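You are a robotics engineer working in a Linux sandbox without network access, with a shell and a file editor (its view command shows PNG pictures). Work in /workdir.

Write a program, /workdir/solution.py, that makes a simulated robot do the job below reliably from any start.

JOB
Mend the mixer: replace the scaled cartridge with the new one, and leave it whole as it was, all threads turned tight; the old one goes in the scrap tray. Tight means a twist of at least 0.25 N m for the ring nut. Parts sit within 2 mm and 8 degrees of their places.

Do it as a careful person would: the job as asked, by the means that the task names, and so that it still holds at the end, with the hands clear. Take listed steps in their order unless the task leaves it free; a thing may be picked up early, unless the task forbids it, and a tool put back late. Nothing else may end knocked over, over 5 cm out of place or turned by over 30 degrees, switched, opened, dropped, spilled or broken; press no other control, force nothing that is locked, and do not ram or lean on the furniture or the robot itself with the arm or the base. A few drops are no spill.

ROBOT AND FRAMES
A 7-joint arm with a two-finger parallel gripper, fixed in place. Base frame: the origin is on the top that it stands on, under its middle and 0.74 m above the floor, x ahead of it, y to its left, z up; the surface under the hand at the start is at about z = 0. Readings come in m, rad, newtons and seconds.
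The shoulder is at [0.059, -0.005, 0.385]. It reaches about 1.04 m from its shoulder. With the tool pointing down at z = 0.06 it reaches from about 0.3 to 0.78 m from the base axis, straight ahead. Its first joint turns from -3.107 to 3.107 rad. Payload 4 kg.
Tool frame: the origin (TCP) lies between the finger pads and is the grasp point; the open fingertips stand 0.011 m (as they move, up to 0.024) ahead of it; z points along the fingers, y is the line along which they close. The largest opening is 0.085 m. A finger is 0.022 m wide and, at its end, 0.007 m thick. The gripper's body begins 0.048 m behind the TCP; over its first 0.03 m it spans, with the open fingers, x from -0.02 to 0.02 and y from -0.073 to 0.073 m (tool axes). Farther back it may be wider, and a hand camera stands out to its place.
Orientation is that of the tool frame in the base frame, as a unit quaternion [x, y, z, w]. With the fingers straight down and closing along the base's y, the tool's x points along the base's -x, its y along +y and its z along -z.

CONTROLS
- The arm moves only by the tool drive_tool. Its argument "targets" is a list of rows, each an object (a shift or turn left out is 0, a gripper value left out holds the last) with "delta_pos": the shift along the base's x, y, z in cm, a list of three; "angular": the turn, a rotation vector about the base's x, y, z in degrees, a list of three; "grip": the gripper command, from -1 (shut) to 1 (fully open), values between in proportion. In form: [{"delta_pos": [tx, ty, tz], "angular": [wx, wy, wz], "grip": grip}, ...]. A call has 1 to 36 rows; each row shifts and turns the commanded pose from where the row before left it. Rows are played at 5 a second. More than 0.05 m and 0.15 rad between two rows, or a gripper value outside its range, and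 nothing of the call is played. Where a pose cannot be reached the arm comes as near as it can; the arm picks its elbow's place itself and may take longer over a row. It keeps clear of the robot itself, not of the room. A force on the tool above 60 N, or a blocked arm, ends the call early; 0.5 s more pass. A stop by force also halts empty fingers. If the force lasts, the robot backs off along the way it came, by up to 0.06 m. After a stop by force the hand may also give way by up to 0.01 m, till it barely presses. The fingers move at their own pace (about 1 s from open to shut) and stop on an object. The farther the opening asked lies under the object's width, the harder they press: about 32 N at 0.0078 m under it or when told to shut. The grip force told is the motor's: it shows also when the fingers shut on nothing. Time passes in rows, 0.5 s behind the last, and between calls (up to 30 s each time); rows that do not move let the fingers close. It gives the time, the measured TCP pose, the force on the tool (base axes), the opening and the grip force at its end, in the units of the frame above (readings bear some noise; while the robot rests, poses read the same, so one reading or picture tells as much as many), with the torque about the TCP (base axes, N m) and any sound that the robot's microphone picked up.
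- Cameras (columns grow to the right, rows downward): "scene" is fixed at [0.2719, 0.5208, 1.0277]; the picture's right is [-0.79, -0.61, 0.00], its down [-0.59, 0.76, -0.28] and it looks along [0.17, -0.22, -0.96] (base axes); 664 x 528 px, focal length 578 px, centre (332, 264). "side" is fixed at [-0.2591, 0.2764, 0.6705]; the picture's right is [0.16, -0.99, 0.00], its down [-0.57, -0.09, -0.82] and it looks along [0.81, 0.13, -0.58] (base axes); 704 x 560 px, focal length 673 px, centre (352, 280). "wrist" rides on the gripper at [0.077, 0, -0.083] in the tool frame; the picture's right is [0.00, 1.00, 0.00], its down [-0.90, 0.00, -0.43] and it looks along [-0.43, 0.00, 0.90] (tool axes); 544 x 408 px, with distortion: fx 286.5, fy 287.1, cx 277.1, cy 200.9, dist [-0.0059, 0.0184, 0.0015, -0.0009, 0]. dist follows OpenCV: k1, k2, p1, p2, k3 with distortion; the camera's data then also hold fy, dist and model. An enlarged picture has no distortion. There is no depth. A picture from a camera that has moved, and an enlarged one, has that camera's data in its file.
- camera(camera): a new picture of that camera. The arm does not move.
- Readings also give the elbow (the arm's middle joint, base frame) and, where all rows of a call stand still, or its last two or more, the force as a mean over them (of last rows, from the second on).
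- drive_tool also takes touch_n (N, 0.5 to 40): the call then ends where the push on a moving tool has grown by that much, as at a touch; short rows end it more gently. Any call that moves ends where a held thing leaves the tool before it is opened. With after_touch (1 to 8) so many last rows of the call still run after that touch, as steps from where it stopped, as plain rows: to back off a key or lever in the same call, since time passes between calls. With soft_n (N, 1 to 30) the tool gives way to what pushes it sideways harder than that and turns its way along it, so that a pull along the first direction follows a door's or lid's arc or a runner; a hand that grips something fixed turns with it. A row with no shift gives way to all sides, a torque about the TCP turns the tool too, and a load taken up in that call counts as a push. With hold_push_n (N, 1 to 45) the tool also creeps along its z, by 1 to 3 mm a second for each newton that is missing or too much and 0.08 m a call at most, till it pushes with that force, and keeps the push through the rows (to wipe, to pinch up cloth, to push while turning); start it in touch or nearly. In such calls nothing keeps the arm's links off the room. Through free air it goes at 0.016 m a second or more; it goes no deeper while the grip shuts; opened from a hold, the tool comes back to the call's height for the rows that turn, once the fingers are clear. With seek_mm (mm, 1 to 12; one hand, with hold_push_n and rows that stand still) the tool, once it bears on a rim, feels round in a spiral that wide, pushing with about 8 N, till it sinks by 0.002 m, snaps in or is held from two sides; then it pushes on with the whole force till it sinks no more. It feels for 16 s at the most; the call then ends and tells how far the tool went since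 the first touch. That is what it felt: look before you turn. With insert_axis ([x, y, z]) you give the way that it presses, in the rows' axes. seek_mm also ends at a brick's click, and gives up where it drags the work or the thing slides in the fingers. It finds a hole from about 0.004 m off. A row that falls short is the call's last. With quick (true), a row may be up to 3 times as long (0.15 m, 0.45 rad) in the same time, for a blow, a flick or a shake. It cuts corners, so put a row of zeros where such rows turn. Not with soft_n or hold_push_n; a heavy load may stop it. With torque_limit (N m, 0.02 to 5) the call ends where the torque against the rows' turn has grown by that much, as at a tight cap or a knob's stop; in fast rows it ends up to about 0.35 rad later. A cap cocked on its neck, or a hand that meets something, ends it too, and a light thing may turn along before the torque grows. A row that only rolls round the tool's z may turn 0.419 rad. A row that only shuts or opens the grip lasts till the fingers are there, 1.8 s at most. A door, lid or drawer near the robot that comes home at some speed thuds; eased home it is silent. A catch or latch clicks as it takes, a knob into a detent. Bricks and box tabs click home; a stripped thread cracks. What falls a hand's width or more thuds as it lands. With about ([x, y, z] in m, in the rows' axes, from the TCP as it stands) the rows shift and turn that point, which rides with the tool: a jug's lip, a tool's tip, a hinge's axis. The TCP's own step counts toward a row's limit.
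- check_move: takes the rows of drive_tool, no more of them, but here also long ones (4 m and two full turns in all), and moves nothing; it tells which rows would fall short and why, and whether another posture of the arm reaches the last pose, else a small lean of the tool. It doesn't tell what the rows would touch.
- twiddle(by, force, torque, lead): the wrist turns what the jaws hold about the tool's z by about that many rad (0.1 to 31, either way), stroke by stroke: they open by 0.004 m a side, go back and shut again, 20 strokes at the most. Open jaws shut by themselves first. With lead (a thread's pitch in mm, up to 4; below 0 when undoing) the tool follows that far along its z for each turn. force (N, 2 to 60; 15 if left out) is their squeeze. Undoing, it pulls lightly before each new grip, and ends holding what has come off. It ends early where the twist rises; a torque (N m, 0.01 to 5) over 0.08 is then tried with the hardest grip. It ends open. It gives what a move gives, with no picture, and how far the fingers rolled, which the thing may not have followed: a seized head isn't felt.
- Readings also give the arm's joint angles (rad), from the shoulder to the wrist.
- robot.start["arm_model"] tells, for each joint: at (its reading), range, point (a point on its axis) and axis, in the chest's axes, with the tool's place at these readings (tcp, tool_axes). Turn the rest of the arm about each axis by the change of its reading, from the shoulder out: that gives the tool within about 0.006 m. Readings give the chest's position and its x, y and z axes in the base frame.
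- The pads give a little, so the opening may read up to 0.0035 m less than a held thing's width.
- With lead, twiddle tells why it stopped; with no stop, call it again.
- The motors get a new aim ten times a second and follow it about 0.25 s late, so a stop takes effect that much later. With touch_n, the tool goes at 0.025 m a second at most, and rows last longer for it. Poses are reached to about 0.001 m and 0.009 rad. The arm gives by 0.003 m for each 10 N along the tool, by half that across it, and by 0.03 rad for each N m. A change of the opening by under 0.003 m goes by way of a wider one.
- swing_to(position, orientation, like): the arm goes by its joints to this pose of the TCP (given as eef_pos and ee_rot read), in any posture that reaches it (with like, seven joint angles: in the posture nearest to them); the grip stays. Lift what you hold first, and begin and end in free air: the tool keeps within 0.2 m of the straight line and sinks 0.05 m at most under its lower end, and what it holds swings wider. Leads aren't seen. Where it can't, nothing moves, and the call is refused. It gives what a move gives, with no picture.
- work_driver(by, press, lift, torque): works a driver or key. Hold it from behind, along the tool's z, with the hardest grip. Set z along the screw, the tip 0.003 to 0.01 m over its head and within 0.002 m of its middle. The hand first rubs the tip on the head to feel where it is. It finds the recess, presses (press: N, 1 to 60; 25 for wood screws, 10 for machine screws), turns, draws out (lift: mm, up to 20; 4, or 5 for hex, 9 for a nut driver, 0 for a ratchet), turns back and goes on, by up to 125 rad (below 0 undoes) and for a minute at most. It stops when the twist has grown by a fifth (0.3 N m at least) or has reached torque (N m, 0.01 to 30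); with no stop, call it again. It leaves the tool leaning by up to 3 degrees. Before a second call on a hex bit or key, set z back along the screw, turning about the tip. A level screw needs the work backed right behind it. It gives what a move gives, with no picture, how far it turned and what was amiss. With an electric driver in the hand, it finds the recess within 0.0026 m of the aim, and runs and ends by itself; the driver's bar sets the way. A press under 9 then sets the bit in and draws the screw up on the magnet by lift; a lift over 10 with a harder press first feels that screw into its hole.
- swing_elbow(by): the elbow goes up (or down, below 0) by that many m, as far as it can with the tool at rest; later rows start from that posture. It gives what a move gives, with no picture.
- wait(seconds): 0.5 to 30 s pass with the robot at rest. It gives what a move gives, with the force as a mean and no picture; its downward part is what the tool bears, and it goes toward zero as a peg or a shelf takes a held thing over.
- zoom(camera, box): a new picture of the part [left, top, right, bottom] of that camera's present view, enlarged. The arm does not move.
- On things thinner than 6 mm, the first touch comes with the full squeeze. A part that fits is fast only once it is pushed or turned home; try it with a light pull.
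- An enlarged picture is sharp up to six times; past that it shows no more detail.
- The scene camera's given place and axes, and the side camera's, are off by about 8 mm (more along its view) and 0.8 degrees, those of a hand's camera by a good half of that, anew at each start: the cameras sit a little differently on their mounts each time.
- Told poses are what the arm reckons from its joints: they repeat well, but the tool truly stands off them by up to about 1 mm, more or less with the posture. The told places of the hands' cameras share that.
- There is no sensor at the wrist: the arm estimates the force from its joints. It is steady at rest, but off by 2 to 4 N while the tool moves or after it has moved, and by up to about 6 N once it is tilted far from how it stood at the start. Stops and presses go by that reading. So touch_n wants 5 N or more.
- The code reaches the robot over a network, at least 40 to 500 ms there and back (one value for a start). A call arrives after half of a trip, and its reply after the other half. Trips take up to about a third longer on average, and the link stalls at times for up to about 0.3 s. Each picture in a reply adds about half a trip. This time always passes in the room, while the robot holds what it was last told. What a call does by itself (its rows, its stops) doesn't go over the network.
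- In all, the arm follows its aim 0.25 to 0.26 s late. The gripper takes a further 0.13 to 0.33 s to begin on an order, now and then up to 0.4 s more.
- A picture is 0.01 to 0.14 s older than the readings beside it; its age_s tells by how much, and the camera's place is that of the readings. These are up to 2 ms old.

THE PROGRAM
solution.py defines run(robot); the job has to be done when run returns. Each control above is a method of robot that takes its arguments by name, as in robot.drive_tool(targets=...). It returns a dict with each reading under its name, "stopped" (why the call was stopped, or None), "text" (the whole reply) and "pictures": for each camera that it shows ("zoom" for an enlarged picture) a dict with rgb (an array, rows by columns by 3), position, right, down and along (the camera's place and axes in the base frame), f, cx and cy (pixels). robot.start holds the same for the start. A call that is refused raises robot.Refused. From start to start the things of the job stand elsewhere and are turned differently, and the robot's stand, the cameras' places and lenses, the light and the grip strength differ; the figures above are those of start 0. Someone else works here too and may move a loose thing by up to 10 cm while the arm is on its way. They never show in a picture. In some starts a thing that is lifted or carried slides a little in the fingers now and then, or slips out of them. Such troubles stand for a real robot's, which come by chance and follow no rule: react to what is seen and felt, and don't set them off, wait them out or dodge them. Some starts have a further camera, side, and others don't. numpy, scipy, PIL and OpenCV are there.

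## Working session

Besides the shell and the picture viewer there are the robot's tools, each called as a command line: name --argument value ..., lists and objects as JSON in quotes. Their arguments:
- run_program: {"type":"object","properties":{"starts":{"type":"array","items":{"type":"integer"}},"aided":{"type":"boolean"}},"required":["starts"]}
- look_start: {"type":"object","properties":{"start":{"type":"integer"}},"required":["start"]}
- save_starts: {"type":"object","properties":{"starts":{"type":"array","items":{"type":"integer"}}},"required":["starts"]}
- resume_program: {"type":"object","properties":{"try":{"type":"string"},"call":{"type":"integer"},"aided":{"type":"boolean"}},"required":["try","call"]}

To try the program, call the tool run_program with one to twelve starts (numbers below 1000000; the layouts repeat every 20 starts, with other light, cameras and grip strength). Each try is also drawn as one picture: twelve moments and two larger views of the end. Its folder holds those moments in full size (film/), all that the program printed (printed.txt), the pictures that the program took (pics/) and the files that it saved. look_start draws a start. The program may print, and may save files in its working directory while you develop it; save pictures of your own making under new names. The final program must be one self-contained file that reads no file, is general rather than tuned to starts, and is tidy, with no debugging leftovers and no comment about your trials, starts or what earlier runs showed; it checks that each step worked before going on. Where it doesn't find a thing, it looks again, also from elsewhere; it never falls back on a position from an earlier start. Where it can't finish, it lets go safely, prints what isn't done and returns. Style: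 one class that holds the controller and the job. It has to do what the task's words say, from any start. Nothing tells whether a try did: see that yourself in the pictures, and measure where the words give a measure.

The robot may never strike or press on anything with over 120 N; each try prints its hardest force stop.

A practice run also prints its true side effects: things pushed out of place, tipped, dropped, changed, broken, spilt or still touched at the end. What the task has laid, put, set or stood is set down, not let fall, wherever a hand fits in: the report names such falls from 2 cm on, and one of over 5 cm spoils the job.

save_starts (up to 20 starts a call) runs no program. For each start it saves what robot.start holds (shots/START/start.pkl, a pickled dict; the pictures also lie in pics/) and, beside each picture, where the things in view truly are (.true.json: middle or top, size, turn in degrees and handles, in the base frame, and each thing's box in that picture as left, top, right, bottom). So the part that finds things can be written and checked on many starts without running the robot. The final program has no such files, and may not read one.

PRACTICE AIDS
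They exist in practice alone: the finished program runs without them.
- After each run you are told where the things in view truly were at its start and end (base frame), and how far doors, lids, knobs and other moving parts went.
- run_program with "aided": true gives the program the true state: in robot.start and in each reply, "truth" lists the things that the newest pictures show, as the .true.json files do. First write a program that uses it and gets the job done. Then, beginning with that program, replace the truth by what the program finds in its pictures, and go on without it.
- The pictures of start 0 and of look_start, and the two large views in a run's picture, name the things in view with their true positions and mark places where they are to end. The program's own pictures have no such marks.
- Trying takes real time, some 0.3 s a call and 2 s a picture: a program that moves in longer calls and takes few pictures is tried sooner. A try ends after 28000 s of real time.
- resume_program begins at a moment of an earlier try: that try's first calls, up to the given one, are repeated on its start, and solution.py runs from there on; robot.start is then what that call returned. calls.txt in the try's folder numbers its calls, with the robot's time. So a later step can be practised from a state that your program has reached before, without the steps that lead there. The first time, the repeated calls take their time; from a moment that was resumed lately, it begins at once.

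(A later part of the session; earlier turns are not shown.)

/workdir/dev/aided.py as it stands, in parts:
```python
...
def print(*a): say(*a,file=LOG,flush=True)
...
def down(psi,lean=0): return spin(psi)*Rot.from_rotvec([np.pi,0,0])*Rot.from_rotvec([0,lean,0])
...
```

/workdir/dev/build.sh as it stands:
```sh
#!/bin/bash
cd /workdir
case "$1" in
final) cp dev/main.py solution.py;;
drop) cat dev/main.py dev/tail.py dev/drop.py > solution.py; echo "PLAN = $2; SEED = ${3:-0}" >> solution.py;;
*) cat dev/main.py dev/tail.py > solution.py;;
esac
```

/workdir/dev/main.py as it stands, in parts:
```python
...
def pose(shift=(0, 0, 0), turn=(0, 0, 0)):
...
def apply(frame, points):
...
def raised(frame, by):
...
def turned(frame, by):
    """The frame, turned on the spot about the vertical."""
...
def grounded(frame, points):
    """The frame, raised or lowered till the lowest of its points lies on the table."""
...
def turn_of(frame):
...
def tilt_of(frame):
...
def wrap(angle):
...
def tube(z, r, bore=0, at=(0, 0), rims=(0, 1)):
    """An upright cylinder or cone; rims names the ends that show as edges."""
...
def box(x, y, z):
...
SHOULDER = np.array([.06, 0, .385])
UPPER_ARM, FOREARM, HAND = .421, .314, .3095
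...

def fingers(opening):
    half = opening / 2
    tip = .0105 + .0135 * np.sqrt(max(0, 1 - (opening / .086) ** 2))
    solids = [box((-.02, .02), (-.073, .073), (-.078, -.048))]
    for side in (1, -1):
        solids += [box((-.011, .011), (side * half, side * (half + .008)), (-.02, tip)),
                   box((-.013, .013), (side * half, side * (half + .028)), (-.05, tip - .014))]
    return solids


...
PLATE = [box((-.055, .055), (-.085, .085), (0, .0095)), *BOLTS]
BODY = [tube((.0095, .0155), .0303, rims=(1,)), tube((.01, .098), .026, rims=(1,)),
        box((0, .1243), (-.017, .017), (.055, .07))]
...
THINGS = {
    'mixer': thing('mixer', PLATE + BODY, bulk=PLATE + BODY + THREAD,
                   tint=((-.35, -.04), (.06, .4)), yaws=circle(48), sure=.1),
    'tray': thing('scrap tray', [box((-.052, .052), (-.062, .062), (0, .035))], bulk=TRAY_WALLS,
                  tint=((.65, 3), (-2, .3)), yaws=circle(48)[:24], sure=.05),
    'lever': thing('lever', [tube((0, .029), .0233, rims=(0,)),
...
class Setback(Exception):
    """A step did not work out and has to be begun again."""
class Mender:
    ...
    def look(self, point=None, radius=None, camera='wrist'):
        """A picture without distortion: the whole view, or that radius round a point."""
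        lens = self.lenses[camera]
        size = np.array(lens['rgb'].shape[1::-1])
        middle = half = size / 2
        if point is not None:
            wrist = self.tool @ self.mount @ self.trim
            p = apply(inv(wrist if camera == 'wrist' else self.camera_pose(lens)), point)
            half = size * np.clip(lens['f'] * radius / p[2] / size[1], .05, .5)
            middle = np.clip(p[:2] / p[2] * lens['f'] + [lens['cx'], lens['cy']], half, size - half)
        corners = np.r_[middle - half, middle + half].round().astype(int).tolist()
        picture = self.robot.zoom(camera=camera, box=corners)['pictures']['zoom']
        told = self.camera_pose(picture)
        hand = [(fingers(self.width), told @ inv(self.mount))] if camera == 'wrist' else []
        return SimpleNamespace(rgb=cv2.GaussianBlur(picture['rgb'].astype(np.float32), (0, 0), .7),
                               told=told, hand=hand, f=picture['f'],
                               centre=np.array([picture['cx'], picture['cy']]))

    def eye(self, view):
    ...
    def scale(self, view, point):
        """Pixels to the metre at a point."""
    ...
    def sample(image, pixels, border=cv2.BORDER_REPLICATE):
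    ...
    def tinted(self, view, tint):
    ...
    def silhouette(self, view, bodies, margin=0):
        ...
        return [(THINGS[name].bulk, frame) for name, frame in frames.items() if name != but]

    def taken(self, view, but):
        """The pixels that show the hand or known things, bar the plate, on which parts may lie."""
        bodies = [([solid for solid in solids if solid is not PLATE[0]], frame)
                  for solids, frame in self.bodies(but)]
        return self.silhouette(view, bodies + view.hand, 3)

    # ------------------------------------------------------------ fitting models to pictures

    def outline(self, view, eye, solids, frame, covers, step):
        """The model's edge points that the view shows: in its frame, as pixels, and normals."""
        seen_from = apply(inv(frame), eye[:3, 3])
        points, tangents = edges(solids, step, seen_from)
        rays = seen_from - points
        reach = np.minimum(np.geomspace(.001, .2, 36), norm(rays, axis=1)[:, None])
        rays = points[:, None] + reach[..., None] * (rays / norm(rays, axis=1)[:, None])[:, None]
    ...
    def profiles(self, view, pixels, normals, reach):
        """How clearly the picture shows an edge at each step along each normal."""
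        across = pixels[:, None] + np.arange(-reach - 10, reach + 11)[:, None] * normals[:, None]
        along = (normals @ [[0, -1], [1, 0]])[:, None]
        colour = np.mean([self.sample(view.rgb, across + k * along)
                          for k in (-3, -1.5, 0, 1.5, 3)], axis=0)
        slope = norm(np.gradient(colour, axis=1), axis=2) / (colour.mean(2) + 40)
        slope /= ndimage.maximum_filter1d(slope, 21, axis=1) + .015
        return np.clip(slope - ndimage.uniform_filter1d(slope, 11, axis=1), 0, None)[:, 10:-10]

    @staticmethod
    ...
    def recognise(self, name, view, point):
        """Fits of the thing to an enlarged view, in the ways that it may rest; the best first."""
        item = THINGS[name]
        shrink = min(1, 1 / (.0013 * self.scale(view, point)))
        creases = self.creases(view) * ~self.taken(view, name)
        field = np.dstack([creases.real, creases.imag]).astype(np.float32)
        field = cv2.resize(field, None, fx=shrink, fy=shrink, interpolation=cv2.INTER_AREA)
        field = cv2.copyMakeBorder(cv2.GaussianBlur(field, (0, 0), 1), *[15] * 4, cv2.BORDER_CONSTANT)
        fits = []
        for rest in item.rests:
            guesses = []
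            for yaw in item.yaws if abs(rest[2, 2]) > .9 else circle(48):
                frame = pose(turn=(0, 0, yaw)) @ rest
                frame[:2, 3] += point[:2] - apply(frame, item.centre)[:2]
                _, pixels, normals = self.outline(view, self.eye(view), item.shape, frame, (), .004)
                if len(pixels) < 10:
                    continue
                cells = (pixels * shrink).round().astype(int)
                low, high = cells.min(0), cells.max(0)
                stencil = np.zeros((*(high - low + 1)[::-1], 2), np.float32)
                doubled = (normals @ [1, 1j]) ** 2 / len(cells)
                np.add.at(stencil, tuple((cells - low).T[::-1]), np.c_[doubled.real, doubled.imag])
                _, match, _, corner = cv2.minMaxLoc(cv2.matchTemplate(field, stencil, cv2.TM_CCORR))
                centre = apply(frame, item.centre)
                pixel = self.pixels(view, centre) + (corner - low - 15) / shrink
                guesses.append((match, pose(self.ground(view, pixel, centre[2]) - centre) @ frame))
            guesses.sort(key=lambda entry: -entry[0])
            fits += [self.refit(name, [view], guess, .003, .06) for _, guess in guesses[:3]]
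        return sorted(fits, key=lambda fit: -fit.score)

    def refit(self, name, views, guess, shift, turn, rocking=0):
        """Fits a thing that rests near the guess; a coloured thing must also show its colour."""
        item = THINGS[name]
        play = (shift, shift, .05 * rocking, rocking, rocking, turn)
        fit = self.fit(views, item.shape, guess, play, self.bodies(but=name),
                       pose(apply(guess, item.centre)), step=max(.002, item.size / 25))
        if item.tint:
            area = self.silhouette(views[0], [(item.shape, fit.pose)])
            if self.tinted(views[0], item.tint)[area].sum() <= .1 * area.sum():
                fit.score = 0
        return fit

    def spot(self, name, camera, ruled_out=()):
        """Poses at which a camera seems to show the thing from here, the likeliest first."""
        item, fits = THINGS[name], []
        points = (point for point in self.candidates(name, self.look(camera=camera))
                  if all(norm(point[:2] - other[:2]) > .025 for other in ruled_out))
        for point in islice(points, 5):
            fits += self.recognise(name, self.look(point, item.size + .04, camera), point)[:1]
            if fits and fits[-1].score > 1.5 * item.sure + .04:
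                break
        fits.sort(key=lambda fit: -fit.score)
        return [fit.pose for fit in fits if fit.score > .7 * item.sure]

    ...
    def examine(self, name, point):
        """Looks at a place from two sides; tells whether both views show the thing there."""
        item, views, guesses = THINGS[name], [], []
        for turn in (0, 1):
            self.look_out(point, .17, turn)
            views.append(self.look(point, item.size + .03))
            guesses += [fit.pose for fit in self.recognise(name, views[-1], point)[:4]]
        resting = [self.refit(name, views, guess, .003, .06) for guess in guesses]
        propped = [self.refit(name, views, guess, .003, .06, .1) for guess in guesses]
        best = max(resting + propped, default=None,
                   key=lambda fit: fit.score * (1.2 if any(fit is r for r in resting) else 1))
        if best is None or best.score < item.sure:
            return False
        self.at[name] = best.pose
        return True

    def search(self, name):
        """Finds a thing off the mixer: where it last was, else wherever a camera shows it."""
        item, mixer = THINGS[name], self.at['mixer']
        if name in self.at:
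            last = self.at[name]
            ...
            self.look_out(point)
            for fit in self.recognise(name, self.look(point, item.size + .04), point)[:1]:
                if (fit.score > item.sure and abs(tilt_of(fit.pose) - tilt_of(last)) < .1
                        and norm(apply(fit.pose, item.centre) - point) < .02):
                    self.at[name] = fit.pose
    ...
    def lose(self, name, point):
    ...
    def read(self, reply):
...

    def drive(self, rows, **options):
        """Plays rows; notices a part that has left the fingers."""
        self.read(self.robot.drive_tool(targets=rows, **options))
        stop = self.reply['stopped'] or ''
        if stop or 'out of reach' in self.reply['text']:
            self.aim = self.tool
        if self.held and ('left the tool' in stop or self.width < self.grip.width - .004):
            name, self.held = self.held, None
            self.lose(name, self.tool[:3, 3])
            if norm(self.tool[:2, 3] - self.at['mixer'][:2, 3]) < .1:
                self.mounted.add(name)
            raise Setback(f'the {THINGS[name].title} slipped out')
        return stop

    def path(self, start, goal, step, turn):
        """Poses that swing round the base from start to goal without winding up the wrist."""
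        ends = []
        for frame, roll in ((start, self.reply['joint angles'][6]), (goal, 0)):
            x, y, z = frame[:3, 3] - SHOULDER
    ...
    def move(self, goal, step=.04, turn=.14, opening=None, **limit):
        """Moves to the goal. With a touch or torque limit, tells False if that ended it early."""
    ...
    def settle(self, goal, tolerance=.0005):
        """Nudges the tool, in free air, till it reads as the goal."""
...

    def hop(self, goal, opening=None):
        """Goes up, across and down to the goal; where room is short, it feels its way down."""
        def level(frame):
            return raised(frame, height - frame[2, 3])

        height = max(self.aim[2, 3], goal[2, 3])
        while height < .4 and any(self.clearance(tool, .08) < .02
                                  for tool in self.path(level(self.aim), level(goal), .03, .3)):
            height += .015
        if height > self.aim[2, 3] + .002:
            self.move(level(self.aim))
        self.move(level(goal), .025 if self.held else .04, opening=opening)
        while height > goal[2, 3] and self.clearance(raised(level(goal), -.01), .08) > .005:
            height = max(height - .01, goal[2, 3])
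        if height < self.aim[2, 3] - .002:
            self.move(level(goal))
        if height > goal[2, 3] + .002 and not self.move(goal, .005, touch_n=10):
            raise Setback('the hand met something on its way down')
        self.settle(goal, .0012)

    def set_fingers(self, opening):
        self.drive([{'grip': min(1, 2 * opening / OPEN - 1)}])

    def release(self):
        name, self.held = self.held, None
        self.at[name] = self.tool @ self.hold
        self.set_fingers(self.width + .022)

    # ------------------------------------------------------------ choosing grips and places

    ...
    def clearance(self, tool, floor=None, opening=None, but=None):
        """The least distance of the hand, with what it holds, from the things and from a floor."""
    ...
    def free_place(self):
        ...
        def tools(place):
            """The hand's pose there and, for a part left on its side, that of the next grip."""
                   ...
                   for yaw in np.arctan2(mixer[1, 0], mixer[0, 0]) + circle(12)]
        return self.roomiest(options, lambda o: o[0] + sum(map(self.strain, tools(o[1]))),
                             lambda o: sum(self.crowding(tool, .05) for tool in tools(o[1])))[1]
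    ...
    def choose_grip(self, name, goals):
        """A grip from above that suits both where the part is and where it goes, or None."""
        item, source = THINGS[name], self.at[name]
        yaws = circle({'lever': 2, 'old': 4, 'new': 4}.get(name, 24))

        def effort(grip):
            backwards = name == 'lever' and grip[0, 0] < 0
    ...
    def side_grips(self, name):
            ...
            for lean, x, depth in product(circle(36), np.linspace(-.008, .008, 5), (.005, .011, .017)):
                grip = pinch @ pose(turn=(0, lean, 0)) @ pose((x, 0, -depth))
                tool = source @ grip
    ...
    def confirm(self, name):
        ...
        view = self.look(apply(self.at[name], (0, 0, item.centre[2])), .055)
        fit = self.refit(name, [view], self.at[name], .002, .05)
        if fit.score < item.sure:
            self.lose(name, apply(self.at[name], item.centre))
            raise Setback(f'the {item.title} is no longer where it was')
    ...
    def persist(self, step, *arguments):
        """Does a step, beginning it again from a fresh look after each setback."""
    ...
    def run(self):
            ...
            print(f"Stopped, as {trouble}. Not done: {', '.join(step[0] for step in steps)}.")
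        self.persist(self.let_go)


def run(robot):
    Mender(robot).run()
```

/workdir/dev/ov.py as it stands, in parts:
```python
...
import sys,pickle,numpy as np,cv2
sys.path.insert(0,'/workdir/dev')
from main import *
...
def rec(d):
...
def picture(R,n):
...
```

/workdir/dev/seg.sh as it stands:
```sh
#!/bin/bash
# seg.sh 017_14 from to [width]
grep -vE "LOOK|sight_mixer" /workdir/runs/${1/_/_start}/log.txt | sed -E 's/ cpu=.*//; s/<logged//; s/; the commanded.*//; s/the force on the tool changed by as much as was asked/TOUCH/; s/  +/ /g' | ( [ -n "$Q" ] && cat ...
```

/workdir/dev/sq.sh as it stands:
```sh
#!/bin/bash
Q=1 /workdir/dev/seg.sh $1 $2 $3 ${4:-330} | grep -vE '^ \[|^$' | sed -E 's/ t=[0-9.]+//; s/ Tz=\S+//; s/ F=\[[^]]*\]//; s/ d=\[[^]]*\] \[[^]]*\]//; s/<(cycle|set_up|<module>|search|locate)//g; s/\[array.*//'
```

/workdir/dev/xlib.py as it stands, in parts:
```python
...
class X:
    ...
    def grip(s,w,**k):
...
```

View /workdir/pics/o.png

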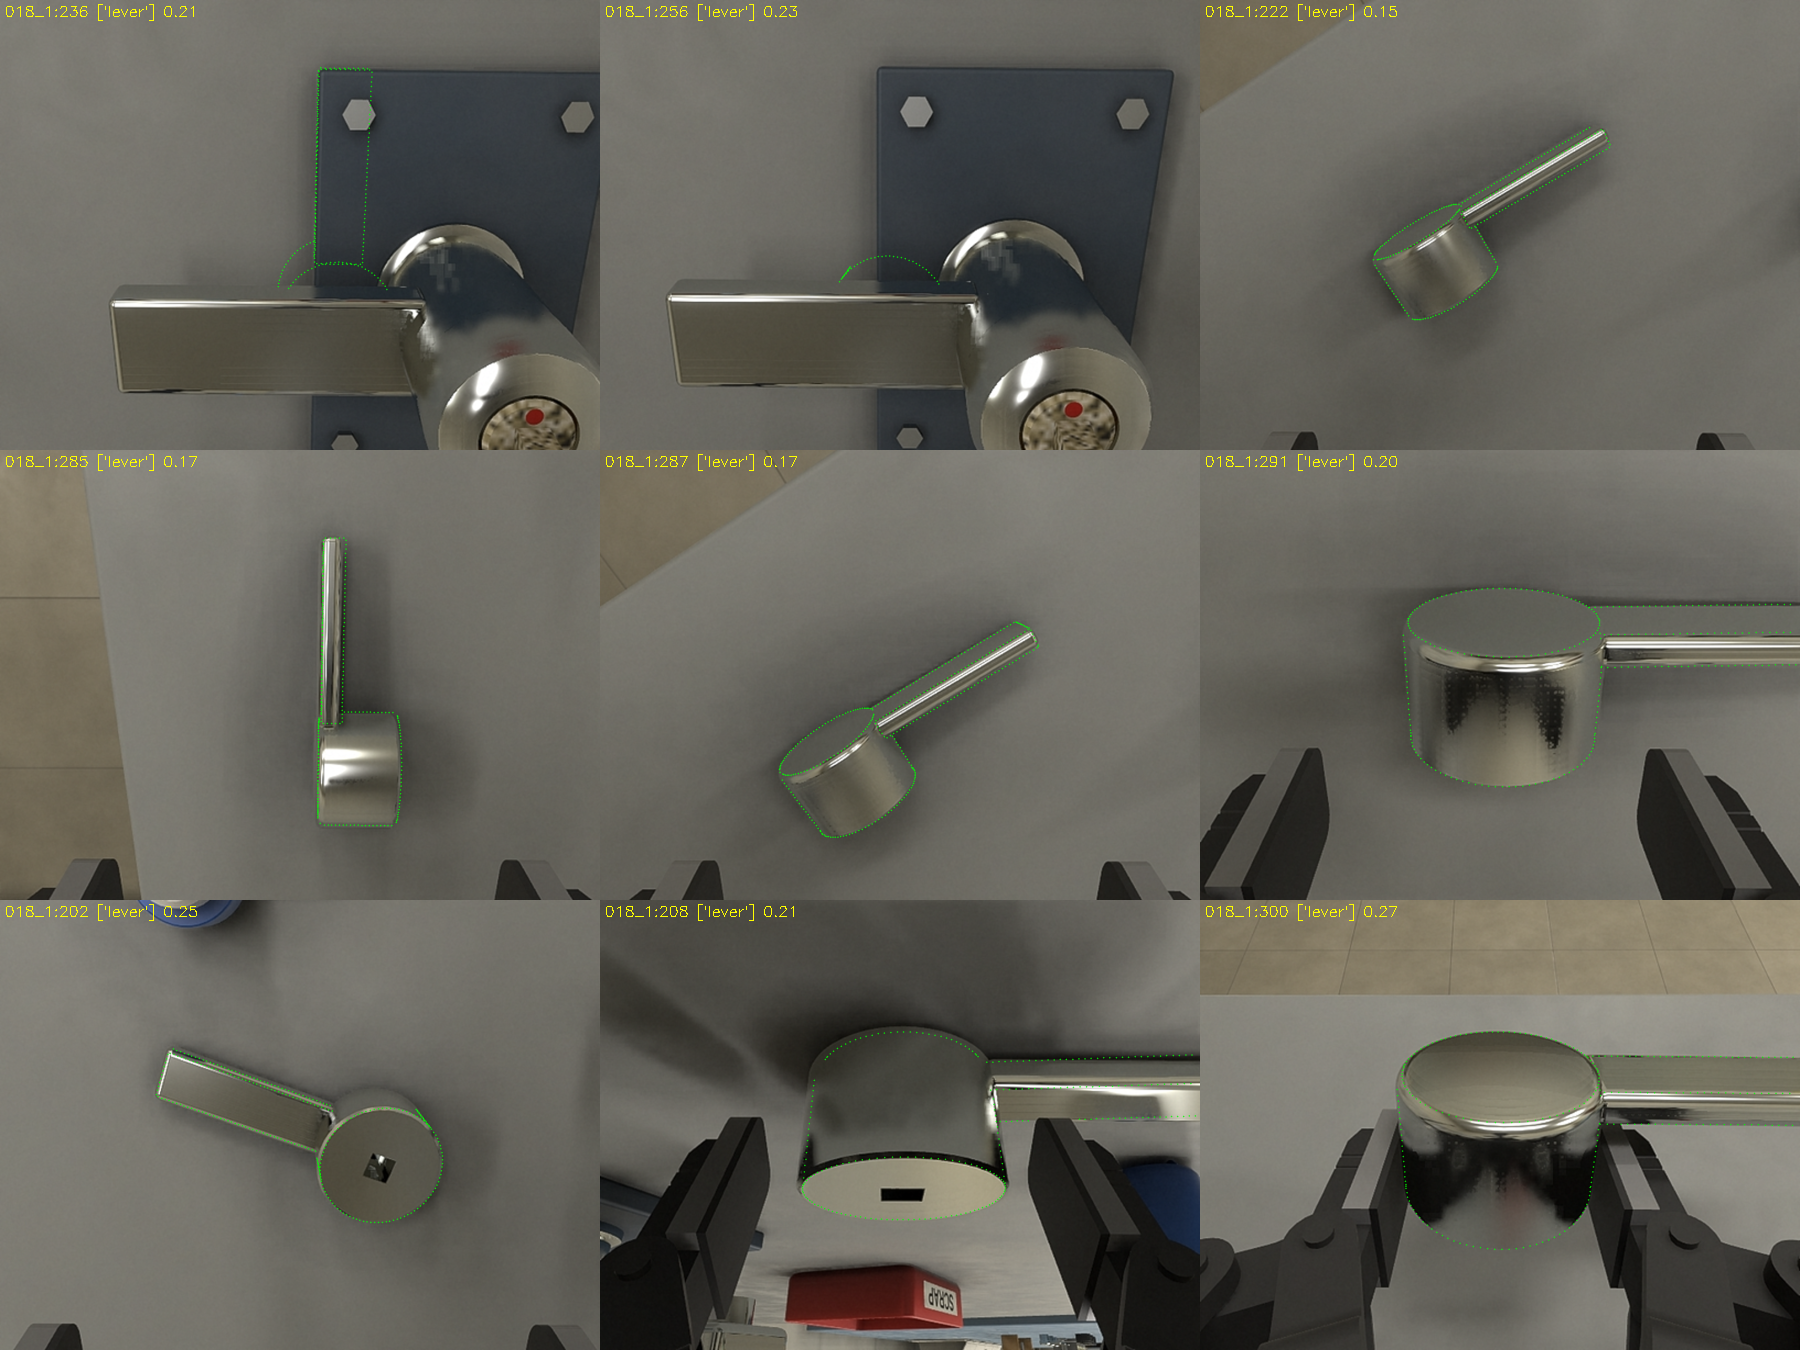

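```bash
cd /workdir; cat > /tmp/lib.py <<'E'
P='/workdir/dev/main.py'
s=open(P).read()
def rep(a,b,n=1):
    global s
    assert s.count(a)==n,(s.count(a),a)
    s=s.replace(a,b)
def between(a,b,new):
    global s
    assert s.count(a)==1,(s.count(a),a)
    i=s.index(a); j=s.index(b,i)
    s=s[:i]+new+s[j:]
def done():
    compile(s,P,'exec'); open(P,'w').write(s)
E
cp /tmp/lib.py dev/edlib.py; cat > /tmp/ed.py <<'E'
import sys; sys.path.insert(0,'/workdir/dev')
from edlib import *
rep('''def fingers(opening):''','''def arm_pose(joints):
    """The tool's pose for seven joint angles."""
    frame = pose(SHOULDER)
    axes = [(0, 0, 1), *[(0, 1, 0), (0, 0, -1)] * 3]
    for angle, axis, length in zip(joints, axes, (0, UPPER_ARM, 0, FOREARM, 0, HAND, 0)):
        frame = frame @ pose(turn=angle * np.array(axis)) @ pose((0, 0, length))
    return frame @ pose(turn=(0, 0, np.pi))


def posture(tool):
    """Joint angles that bring the tool to a pose, with the elbow up and the forearm least rolled."""
    x, y, z = tool[:3, 3] - HAND * tool[:3, 2] - SHOULDER
    span = np.clip(norm([x, y, z]), .2, .73)
    elbow = np.arccos((span ** 2 - UPPER_ARM ** 2 - FOREARM ** 2) / (2 * UPPER_ARM * FOREARM))
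    shoulder = np.arctan2(np.hypot(x, y), z) - np.arcsin(FOREARM * np.sin(elbow) / span)
    arm = [np.arctan2(y, x), shoulder, 0, elbow]
    wrist = inv(arm_pose([*arm, 0, 0, 0])) @ tool
    first = np.arctan2(-wrist[1, 2], wrist[0, 2])
    last = np.arctan2(-wrist[2, 1], -wrist[2, 0])
    ways = [(wrap(first + flip), tilt_of(wrist) * side, wrap(last + flip))
            for flip, side in ((0, -1), (np.pi, 1))]
    return np.r_[arm, min(ways, key=lambda way: abs(way[0]) + 10 * max(0, abs(way[2]) - 2.6))]


def fingers(opening):''')
rep('''                               told=told, hand=hand, f=picture['f'],
''','''                               told=told, hand=hand, f=picture['f'], free=None,
''')
between('''    def taken(self''','''    # ------------------------------------------------------------ fitting''','''    def taken(self, view, but):
        """The pixels that show the hand or known things; of the plate, only its edge counts."""
        bodies = [([solid for solid in solids if solid is not PLATE[0]], frame)
                  for solids, frame in self.bodies(but)]
        if but != 'mixer':
            bodies.append((PLATE_EDGE, self.at['mixer']))
            margin = 2 + int(.001 * self.scale(view, self.at['mixer'][:3, 3]))
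        return self.silhouette(view, bodies + view.hand, 3 if but == 'mixer' else min(margin, 8))

''')
between('''    def taken(self''','''    # ------------------------------------------------------------ fitting''','''    def taken(self, view, but):
        """The pixels that show the hand or known things; of the plate, only its edge counts."""
        bodies = [(PLATE_EDGE + solids[1:] if solids[0] is PLATE[0] else solids, frame)
                  for solids, frame in self.bodies(but)]
        return self.silhouette(view, bodies + view.hand, 4)

''')
rep('''BODY = [tube((.0095''','''PLATE_EDGE = [*(box((x, .97 * x), (-.085, .085), (0, .0095)) for x in (-.055, .055)),
              *(box((-.055, .055), (y, .98 * y), (0, .0095)) for y in (-.085, .085))]
BODY = [tube((.0095''')
rep('''        return np.clip(slope - ndimage.uniform_filter1d(slope, 11, axis=1), 0, None)[:, 10:-10]
''','''        slope = np.clip(slope - ndimage.uniform_filter1d(slope, 11, axis=1), 0, None)
        return (slope if view.free is None else slope * self.sample(view.free, across))[:, 10:-10]
''')
rep('''        creases = self.creases(view) * ~self.taken(view, name)
''','''        view.free = 1 - self.taken(view, name).astype(np.float32)
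        creases = self.creases(view) * view.free
''')
between('''    def refit(self''','''    def spot(self''','''    def refit(self, name, views, guess, shift, turn, rocking=0):
        """Fits a thing near the guess. It must show most of its edges, and its colour if any."""
        item, covers = THINGS[name], self.bodies(but=name)
        play = (shift, shift, .05 * rocking, rocking, rocking, turn)
        fit = self.fit(views, item.shape, guess, play, covers, pose(apply(guess, item.centre)),
                       step=max(.002, item.size / 25))
        shown, whole = (sum(len(self.outline(view, self.eye(view), item.shape, fit.pose, c, .004)[0])
                            for view in views) for c in (covers, ()))
        fit.score *= min(1, shown / (.6 * whole + 1))
        if item.tint:
            area = self.silhouette(views[0], [(item.shape, fit.pose)])
            if self.tinted(views[0], item.tint)[area].sum() <= .1 * area.sum():
                fit.score = 0
        return fit

''')
between('''        resting = [self.refit(name, views, guess''','''    def search(self''','''        best = max((self.refit(name, views, guess, .003, .06, .1) for guess in guesses),
                   key=lambda fit: fit.score, default=None)
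        if best is None or best.score < .8 * item.sure:
            return False
        self.at[name] = self.bedded(name, best.pose)
        return True

    @staticmethod
    def bedded(name, frame):
        """A measured pose, made exact if it is nearly one in which the thing rests on the table."""
        item = THINGS[name]
        for rest in item.rests:
            off = tilt_of(frame) - tilt_of(rest)
            if abs(off) < .1 and abs(apply(frame, item.points)[:, 2].min()) < .005:
                hinge = np.cross(frame[:3, 2], (0, 0, 1))
                centre = apply(frame, item.centre)
                back = pose(centre, off * hinge / (norm(hinge) + 1e-12)) @ pose(-centre)
                return grounded(back @ frame, item.points)
        return frame

''')
rep('''                if (fit.score > item.sure and abs(tilt_of(fit.pose) - tilt_of(last)) < .1
                        and norm(apply(fit.pose, item.centre) - point) < .02):''','''                if (fit.score > .8 * item.sure and abs(tilt_of(fit.pose) - tilt_of(last)) < .1
                        and norm(apply(fit.pose, item.centre) - point) < .02):''')
between('''    def drive(self''','''    def path(self''','''    def drive(self, rows, **options):
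        return self.follow(self.robot.drive_tool(targets=rows, **options))

    def follow(self, reply):
        """Takes in a move's reply and tells why it stopped; notices a part that has slipped out."""
        self.read(reply)
        stop = reply['stopped'] or 'out of reach' * ('out of reach' in reply['text'])
        if stop:
            self.aim = self.tool
        if self.held and ('left the tool' in stop or self.width < self.grip.width - .004):
            name, self.held = self.held, None
            self.lose(name, self.tool[:3, 3])
            if norm(self.tool[:2, 3] - self.at['mixer'][:2, 3]) < .1:
                self.mounted.add(name)
            raise Setback(f'the {THINGS[name].title} slipped out')
        return stop

''')
rep('''            if stop or 'out of reach' in self.reply['text']:
                raise Setback(f"the arm did not get there ({stop or 'out of reach'})")
        return True
''','''            if stop:
                raise Setback(f'the arm did not get there ({stop})')
        return True

    def swing(self, goal):
        """Goes to the goal by the joints, which brings the elbow up and the wrist back in order."""
        try:
            reply = self.robot.swing_to(position=goal[:3, 3].tolist(), like=posture(goal).tolist(),
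                                        orientation=Rotation.from_matrix(goal[:3, :3]).as_quat().tolist())
        except self.robot.Refused:
            self.move(goal)
        else:
            self.aim = goal
            if stop := self.follow(reply):
                raise Setback(f'the arm did not get there ({stop})')
''')
between('''    def hop(self''','''    def set_fingers(self''','''    def hop(self, goal, opening=None):
        """Goes up, across and down to the goal; where room is short, it feels its way down."""
        joints = np.array(self.reply['joint angles'])
        swinging = min(self.aim[2, 2], goal[2, 2]) > -2 and max(self.aim[2, 2], goal[2, 2]) > -.9
        swinging = swinging or (np.abs(joints[2::2]) > (1.2, 1.5, 3)).any()
        for height in np.arange(.1, .4, .015):
            up, over = (raised(end, max(0, height - end[2, 3])) for end in (self.aim, goal))
            route = self.path(up, over, .03, .3)
            if swinging:
                lift = up[2, 3] - self.aim[2, 3]
                route = [raised(arm_pose(joints + share * (posture(over) - joints)), lift * (1 - share))
                         for share in np.linspace(0, 1, 4 + 2 * len(route))]
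            if all(self.clearance(tool, .08) > .02 for tool in route):
                break
        if up[2, 3] > self.aim[2, 3] + .002:
            self.move(up)
        if swinging:
            self.swing(over)
        if opening or not swinging:
            self.move(over, .025 if self.held else .04, opening=opening)
        while over[2, 3] > goal[2, 3] + .002 and self.clearance(raised(over, -.01), .08) > .005:
            over = raised(over, max(-.01, goal[2, 3] - over[2, 3]))
        if over[2, 3] < self.aim[2, 3] - .002:
            self.move(over)
        if over[2, 3] > goal[2, 3] + .002 and not self.move(goal, .005, touch_n=10):
            raise Setback('the hand met something on its way down')
        self.settle(goal, .0012)

''')
rep("swinging = min(self.aim[2, 2], goal[2, 2]) > -2 and max(self.aim[2, 2], goal[2, 2]) > -.9\n        swinging = swinging or (np.abs(joints[2::2]) > (1.2, 1.5, 3)).any()",
    "leaning = max(self.aim[2, 2], goal[2, 2]) > -.9\n        swinging = leaning or (np.abs(joints[2::2]) > (1.2, 1.5, 3)).any()")
rep("sum(map(self.strain, tools(o[1])))","sum(map(self.effort, tools(o[1])))")
rep('''        item, source = THINGS[name], self.at[name]
        for pinch, width in item.pinches:
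''','''        item, source = THINGS[name], self.at[name]
        spin = np.arctan2(source[2, 1], source[2, 0]) * (name != 'lever')
        for pinch, width in item.pinches:
''')
rep("                grip = pinch @ pose(turn=(0, lean, 0)) @ pose((x, 0, -depth))","                grip = turned(pinch, spin) @ pose(turn=(0, lean, 0)) @ pose((x, 0, -depth))")
rep('''        fit = self.refit(name, [view], self.at[name], .002, .05)
        if fit.score < item.sure:
''','''        standing = tilt_of(self.at[name]) < .01 and self.at[name][2, 3] < .001
        fit = self.refit(name, [view], self.at[name], .002, .05, 0 if standing else .02)
        if fit.score < item.sure * (1 if standing else .8):
''')
rep('''        self.persist(self.let_go)


def run''','''        try:
            self.persist(self.let_go)
        except (Setback, self.robot.Refused) as trouble:
            print(f'The hand is not clear, as {trouble}.')


def run''')
done()
E
python3 /tmp/ed.py; sed -i 's/,n=n)$/,n=n,free=None)/' dev/ov.py; cat > /tmp/t.py <<'E'
import sys; sys.path.insert(0,'/workdir/dev')
from ov import *
np.set_printoptions(precision=3,suppress=True,linewidth=200)
R=rec('018_1')
for n in (36,47,56,91,345,350,359):
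    r=R['calls'][n-1][2]; T=pose(r['eef_pos'],Rotation.from_quat(r['ee_rot']).as_rotvec())
    A=arm_pose(r['joint angles']); q=posture(T); B=arm_pose(q)
    print(n,(A-T)[:3,3],turn_of(A@inv(T)),'|',q,(B-T)[:3,3],turn_of(B@inv(T)))
E
python3 /tmp/t.py
```

```text
36 [ 0.003 -0.001 -0.003] [0.    0.001 0.001] | [-0.141  0.74   0.     1.85  -1.055  0.796  2.318] [ 0. -0.  0.] [ 0.  0. -0.]
47 [-0.006 -0.003  0.013] [ 0.    -0.001  0.001] | [ 1.055  0.939  0.     2.021 -1.529 -1.028  0.208] [ 0. -0.  0.] [ 0.  0. -0.]
56 [ 0.001 -0.001  0.   ] [-0.    -0.002  0.001] | [0.362 1.18  0.    0.873 0.078 1.611 0.137] [0. 0. 0.] [ 0.  0. -0.]
91 [ 0.001  0.005 -0.006] [0.    0.001 0.   ] | [1.41  0.794 0.    1.865 0.48  1.129 0.086] [-0. -0.  0.] [ 0.  0. -0.]
345 [ 0.002 -0.001  0.   ] [-0.    -0.001 -0.001] | [ 0.531  0.471  0.     2.207  0.007  0.462 -1.334] [-0. -0. -0.] [-0.  0. -0.]
350 [ 0.004  0.    -0.003] [ 0.    -0.     0.001] | [ 0.381  0.767  0.     1.728 -0.053  1.172 -0.058] [ 0. -0.  0.] [-0. -0.  0.]
359 [ 0.004 -0.    -0.002] [ 0.003  0.    -0.001] | [ 0.378  0.591  0.     2.54   0.753 -0.467 -0.03 ] [0. 0. 0.] [ 0. -0. -0.]
```

```bash
cd /workdir; dev/build.sh drop "dict(new=2, lever=2, dome=2, nut=2)"; OMP_NUM_THREADS=1 python3 dev/t_plan.py | tail -5
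```

```text
dome 1 tilt 180.0 -> 90.0 w 0.0524 lean -40.0 50.0 z 0.026 0.026 part in tool [-0.004 -0.    -0.004] strain 2.1 2.7 place [0.25  0.031] cpu 2.0
dome 1 tilt 90.0 -> 0.0 w 0.0524 lean -30.0 60.0 z 0.026 0.021 part in tool [-0.018 -0.     0.011] strain 1.6 3.2 place [ 0.25  -0.025] cpu 1.1
   std grip ok
new 0 tilt 90.0 -> 0.0 w 0.0352 lean -40.0 50.0 z 0.026 0.034 part in tool [-0.021 -0.     0.028] strain 2.1 2.7 place [ 0.25  -0.033] cpu 0.5
   std grip ok
```

run_program --starts '[1,2]' --aided true

```text
start 1: the program ran to its end; ended at 1334 s after 632 calls; force stops 0; side effects: mixer nut was dropped, not set down; mixer lever was dropped, not set down; picture: runs/019_start1/film.png
truly, at the start (base frame, m): new cartridge middle [0.3, 0.04, 0.04], turned -171.0 degrees; tap lever middle [0.45, -0.007, 0.146], turned 180.0 degrees; dome cover middle [0.45, -0.04, 0.114], turned 180.0 degrees; mixer scrap top [0.72, 0.0, 0.004], turned 180.0 degrees
truly, at the end (base frame, m): new cartridge middle [0.722, 0.317, 0.017], turned 26.0 degrees; tap lever middle [0.545, 0.16, 0.016], turned -91.0 degrees; ring nut middle [0.308, 0.246, 0.023], turned -120.0 degrees; dome cover middle [0.417, 0.041, 0.016], turned -76.0 degrees; scaled cartridge middle [0.45, -0.04, 0.115], turned -180.0 degrees; mixer scrap top [0.72, 0.0, 0.004], turned 180.0 degrees; scrap tray middle [0.72, 0.0, 0.018], turned 180.0 degrees
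Trying again: the new cartridge is no longer where it was.
Trying again: the new cartridge is no longer where it was.
Trying again: the new cartridge is no longer where it was.
Trying again: the new cartridge is no longer where it was.
Trying again: the new cartridge is no longer where it was.
RECOVERED new False calls 34-128 tilt now 88
RECOVERED lever True calls 175-186 tilt now 0
Trying again: the arm did not get there (out of reach).
RECOVERED lever True calls 234-265 tilt now 0
Trying again: the hand met something on its way down.
Trying again: the hand met something on its way down.
Trying again: the hand met something on its way down.
Trying again: the hand met something on its way down.
Trying again: the hand met something on its way down.
RECOVERED dome False calls 299-354 tilt now 180
Trying again: the ring nut is not to be seen.
Trying again: the ring nut is not to be seen.
Trying again: the ring nut is not to be seen.
Trying again: the ring nut is no longer where it was.
Trying again: the ring nut is not to be seen.
RECOVERED nut False calls 431-631 tilt now 90

start 2: the program ran to its end; ended at 547 s after 340 calls; force stops 0; side effects: mixer scrap was pushed out of place; mixer cartridge is still touched; mixer dome is still touched; picture: runs/019_start2/film.png
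truly, at the start (base frame, m): new cartridge middle [0.003, -0.229, 0.04], turned 134.0 degrees; tap lever middle [0.043, -0.4, 0.146], turned 90.0 degrees; dome cover middle [0.01, -0.4, 0.114], turned 90.0 degrees; mixer scrap top [0.05, -0.67, 0.004], turned 90.0 degrees; scrap tray middle [0.05, -0.67, 0.018], turned 90.0 degrees
truly, at the end (base frame, m): new cartridge middle [0.247, -0.503, 0.017], turned -60.0 degrees; tap lever middle [-0.085, -0.39, 0.016], turned 26.0 degrees; ring nut middle [0.01, -0.4, 0.108], turned 90.0 degrees; dome cover middle [0.234, -0.528, 0.045], turned 119.0 degrees; scaled cartridge middle [0.01, -0.4, 0.115], turned 90.0 degrees; mixer scrap top [0.245, -0.411, 0.004], turned -62.0 degrees; scrap tray middle [0.245, -0.411, 0.018], turned -62.0 degrees
Trying again: the new cartridge is no longer where it was.
Trying again: the new cartridge is no longer where it was.
Trying again: the new cartridge is no longer where it was.
Trying again: the new cartridge is no longer where it was.
Trying again: the new cartridge is no longer where it was.
RECOVERED new False calls 40-154 tilt now 88
Trying again: the lever found no footing.
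Trying again: the lever found no footing.
Trying again: the lever found no footing.
Trying again: the lever found no footing.
Trying again: the lever found no footing.
RECOVERED lever False calls 190-266 tilt now 87
Trying again: the dome cover found no footing.
Trying again: the dome cover found no footing.
Trying again: the dome cover found no footing.
Trying again: the dome cover found no footing.
Trying again: the dome cover found no footing.
CRASH logged, *a)
           ~~~~~~~~~~~~~~~^^^^^^^^^^^^
  File "solution.py", line 1284, in persist
    self.let_go()
    ~~~~~~~~~~~^^
  File "solution.py", line 1275, in let_go
    self.lower(self.free_place())
    ~~~~~~~~~~^^^^^^^^^^^^^^^^^^^
  File "solution.py", line 1095, in lower
    raise Setback(f'the {THINGS[name].title} found no footing')
<run_path>.Setback: the dome cover found no footing
```

```bash
cd /workdir; dev/sq.sh 019_1 34 60 | sed -E 's/ q=\[[^]]*\]//' | cut -c1-160; echo; dev/sq.sh 019_2 1 66 | grep -E "tray|EXAM|TURN|confirm|SETB|STEP|DROP|scrap|examine" | sed -E 's/ q=\[[^]]*\]//' | cut -c1-160
```

```text
34 drop p=[0.552 0.1251 0.187 ] psi=75.9 lean=38.6 w=0.0805 
DROPPED new 34
STEP set_up new
35 swing<hop<look_out p=[0.5518 0.1252 0.3003] psi=45.5 lean=-0.2 w=0.0805 
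 FIT 37 recognise<spot ['new'] score=0.202 at=[0.5543 0.1963 0.0176] err=[-1. -0.5 -0.4] yaw=92 tilt=90.0/88
38 hop<look_out<examine p=[0.5323 0.2286 0.1698] psi=45.5 lean=-0.1 w=0.0805 
 FIT 39 recognise<examine<examine ['new'] score=0.221 at=[0.5539 0.1951 0.0176] err=[-1.6 -1.9 -0.4] yaw=93 tilt=90.0/88
40 hop<look_out<examine p=[0.5321 0.2291 0.1701] psi=-14.6 lean=-0.0 w=0.0805 
 FIT 41 recognise<examine<examine ['new'] score=0.228 at=[0.5534 0.1959 0.0176] err=[-1.7 -0.7 -0.4] yaw=92 tilt=90.0/88
 FIT 39 examine<examine ['new'] score=0.229 at=[0.5544 0.1959 0.0201] err=[-1. -1. 2.7] yaw=92 tilt=89.1/88
EXAMINE new [0.532 0.2285 0.0176] True true [0.533, 0.229, 0.018] 88
TURN new 90->0 w=0.0352 lean=-40 effort=4.5 clear=0.0663
42 swing<hop<grasp p=[0.5354 0.2241 0.1295] psi=124.5 lean=-39.9 w=0.0805 
43 hop<grasp p=[0.5354 0.2239 0.1294] psi=124.5 lean=-39.9 w=0.0532 
44 hop<grasp p=[0.5349 0.2243 0.1101] psi=124.5 lean=-39.9 w=0.0532 
45 hop<grasp p=[0.5348 0.2237 0.0609] psi=124.5 lean=-39.9 w=0.0532 
 FIT 46 confirm<grasp ['new'] score=0.253 at=[0.5547 0.1949 0.0174] err=[-0.7 -2.1 0.2] yaw=92 tilt=88.8/88
47 grasp p=[0.5356 0.2227 0.0269] psi=124.5 lean=-38.9 w=0.0532 
 FIT 48 confirm<grasp ['new'] score=0.247 at=[0.5545 0.1946 0.0175] err=[-0.6 -2. 0.7] yaw=92 tilt=88.3/88
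SETBACK the new cartridge is no longer where it was
49 set_fingers<let_go p=[0.5355 0.2228 0.0269] psi=124.5 lean=-38.9 w=0.0705 
50 let_go p=[0.5354 0.223 0.1994] psi=124.6 lean=-38.6 w=0.0705 
STEP set_up new
51 swing<hop<look_out p=[0.5321 0.2265 0.3005] psi=94.5 lean=0.0 w=0.0705 
 FIT 53 recognise<spot ['new'] score=0.181 at=[0.5539 0.1961 0.0176] err=[-1.3 -0.7 -0.4] yaw=92 tilt=90.0/88
54 hop<look_out<examine p=[0.5317 0.2281 0.1701] psi=94.5 lean=0.0 w=0.0705 
 FIT 55 recognise<examine<examine ['new'] score=0.199 at=[0.5543 0.1954 0.0176] err=[-1.6 -1.9 -0.4] yaw=94 tilt=90.0/88
56 hop<look_out<examine p=[0.5313 0.2281 0.1697] psi=34.4 lean=0.3 w=0.0705 
 FIT 57 recognise<examine<examine ['new'] score=0.250 at=[0.5538 0.1959 0.0176] err=[-1.7 -1. -0.4] yaw=93 tilt=90.0/88
 FIT 55 examine<examine ['new'] score=0.211 at=[0.5539 0.1958 0.0184] err=[-1.6 -1.2 0.4] yaw=93 tilt=90.0/88
EXAMINE new [0.5317 0.2283 0.0176] True true [0.533, 0.229, 0.018] 88
TURN new 90->0 w=0.0352 lean=-40 effort=4.5 clear=0.0660
58 swing<hop<grasp p=[0.5341 0.2239 0.1296] psi=124.6 lean=-40.0 w=0.0705 
59 hop<grasp p=[0.5342 0.2238 0.1298] psi=124.6 lean=-40.0 w=0.0532 
60 hop<grasp p=[0.5344 0.2237 0.1102] psi=124.6 lean=-40.1 w=0.0532 

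STEP find_loose
 FIT 17 recognise<spot<find_loose ['tray'] score=0.182 at=[ 0.0624 -0.6661 0. ] 
22 hop<look_out<examine p=[ 0.0042 -0.2284 0.2895] psi=-175.0 lean=0.0 w=0.0851 
 FIT 23 recognise<examine<examine ['new'] score=0.286 at=[ 0.0031 -0.2292 0. ] err=[ 0.3 0. -0.8] yaw=0 tilt=0.0/0
24 hop<look_out<examine p=[ 0.0042 -0.2289 0.2894] psi=-114.5 lean=-0.1 w=0.0851 
 FIT 25 recognise<examine<examine ['new'] score=0.301 at=[ 0.0028 -0.2291 0. ] err=[-0.1 0.1 -0.8] yaw=-0 tilt=0.0/0
 FIT 23 examine<examine ['new'] score=0.289 at=[ 0.003 -0.229 0.0003] err=[ 0.1 0. -0.5] yaw=-0 tilt=0.3/0
EXAMINE new [ 0.0039 -0.2288 0.0392] True true [0.003, -0.229, 0.04] 0
STEP drop new
 FIT 28 confirm ['new'] score=0.316 at=[ 0.0029 -0.2291 0. ] err=[ 0.1 0. -0.8] yaw=-0 tilt=0.0/0
 FIT 31 confirm<grasp<pick ['new'] score=0.347 at=[ 0.0026 -0.2302 0. ] err=[-0.3 -1.1 -0.8] yaw=0 tilt=0.0/0
 FIT 33 confirm<grasp<pick ['new'] score=0.306 at=[ 0.0028 -0.23 0. ] err=[ 0. -0.8 -0.8] yaw=-0 tilt=0.0/0
DROPPED new 40
STEP set_up new
44 hop<look_out<examine p=[ 0.0553 -0.5851 0.1698] psi=-108.0 lean=-0.1 w=0.0805 
 FIT 45 recognise<examine<examine ['new'] score=0.213 at=[ 0.0946 -0.5874 0.0176] err=[ 0.4 -0.9 -0.4] yaw=-90 tilt=90.0/88
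46 hop<look_out<examine p=[ 0.0549 -0.5848 0.1701] psi=-48.0 lean=-0.0 w=0.0805 
 FIT 47 recognise<examine<examine ['new'] score=0.188 at=[ 0.0944 -0.5877 0.0176] err=[ 0.3 -1. -0.4] yaw=-90 tilt=90.0/88
 FIT 45 examine<examine ['new'] score=0.219 at=[ 0.0947 -0.5884 0.0197] err=[ 0.6 -1.7 1.5] yaw=-90 tilt=90.4/88
EXAMINE new [ 0.0549 -0.5853 0.0176] True true [0.055, -0.585, 0.018] 88
TURN new 90->90 w=0.0352 lean=0 effort=13.5 clear=0.0084
 FIT 51 confirm<grasp ['new'] score=0.220 at=[ 0.0952 -0.5878 0.0186] err=[ 1.1 -1.1 0.9] yaw=-90 tilt=89.6/88
 FIT 53 confirm<grasp ['new'] score=0.239 at=[ 0.0953 -0.5878 0.0183] err=[ 1.2 -1.3 0.9] yaw=-89 tilt=89.2/88
```

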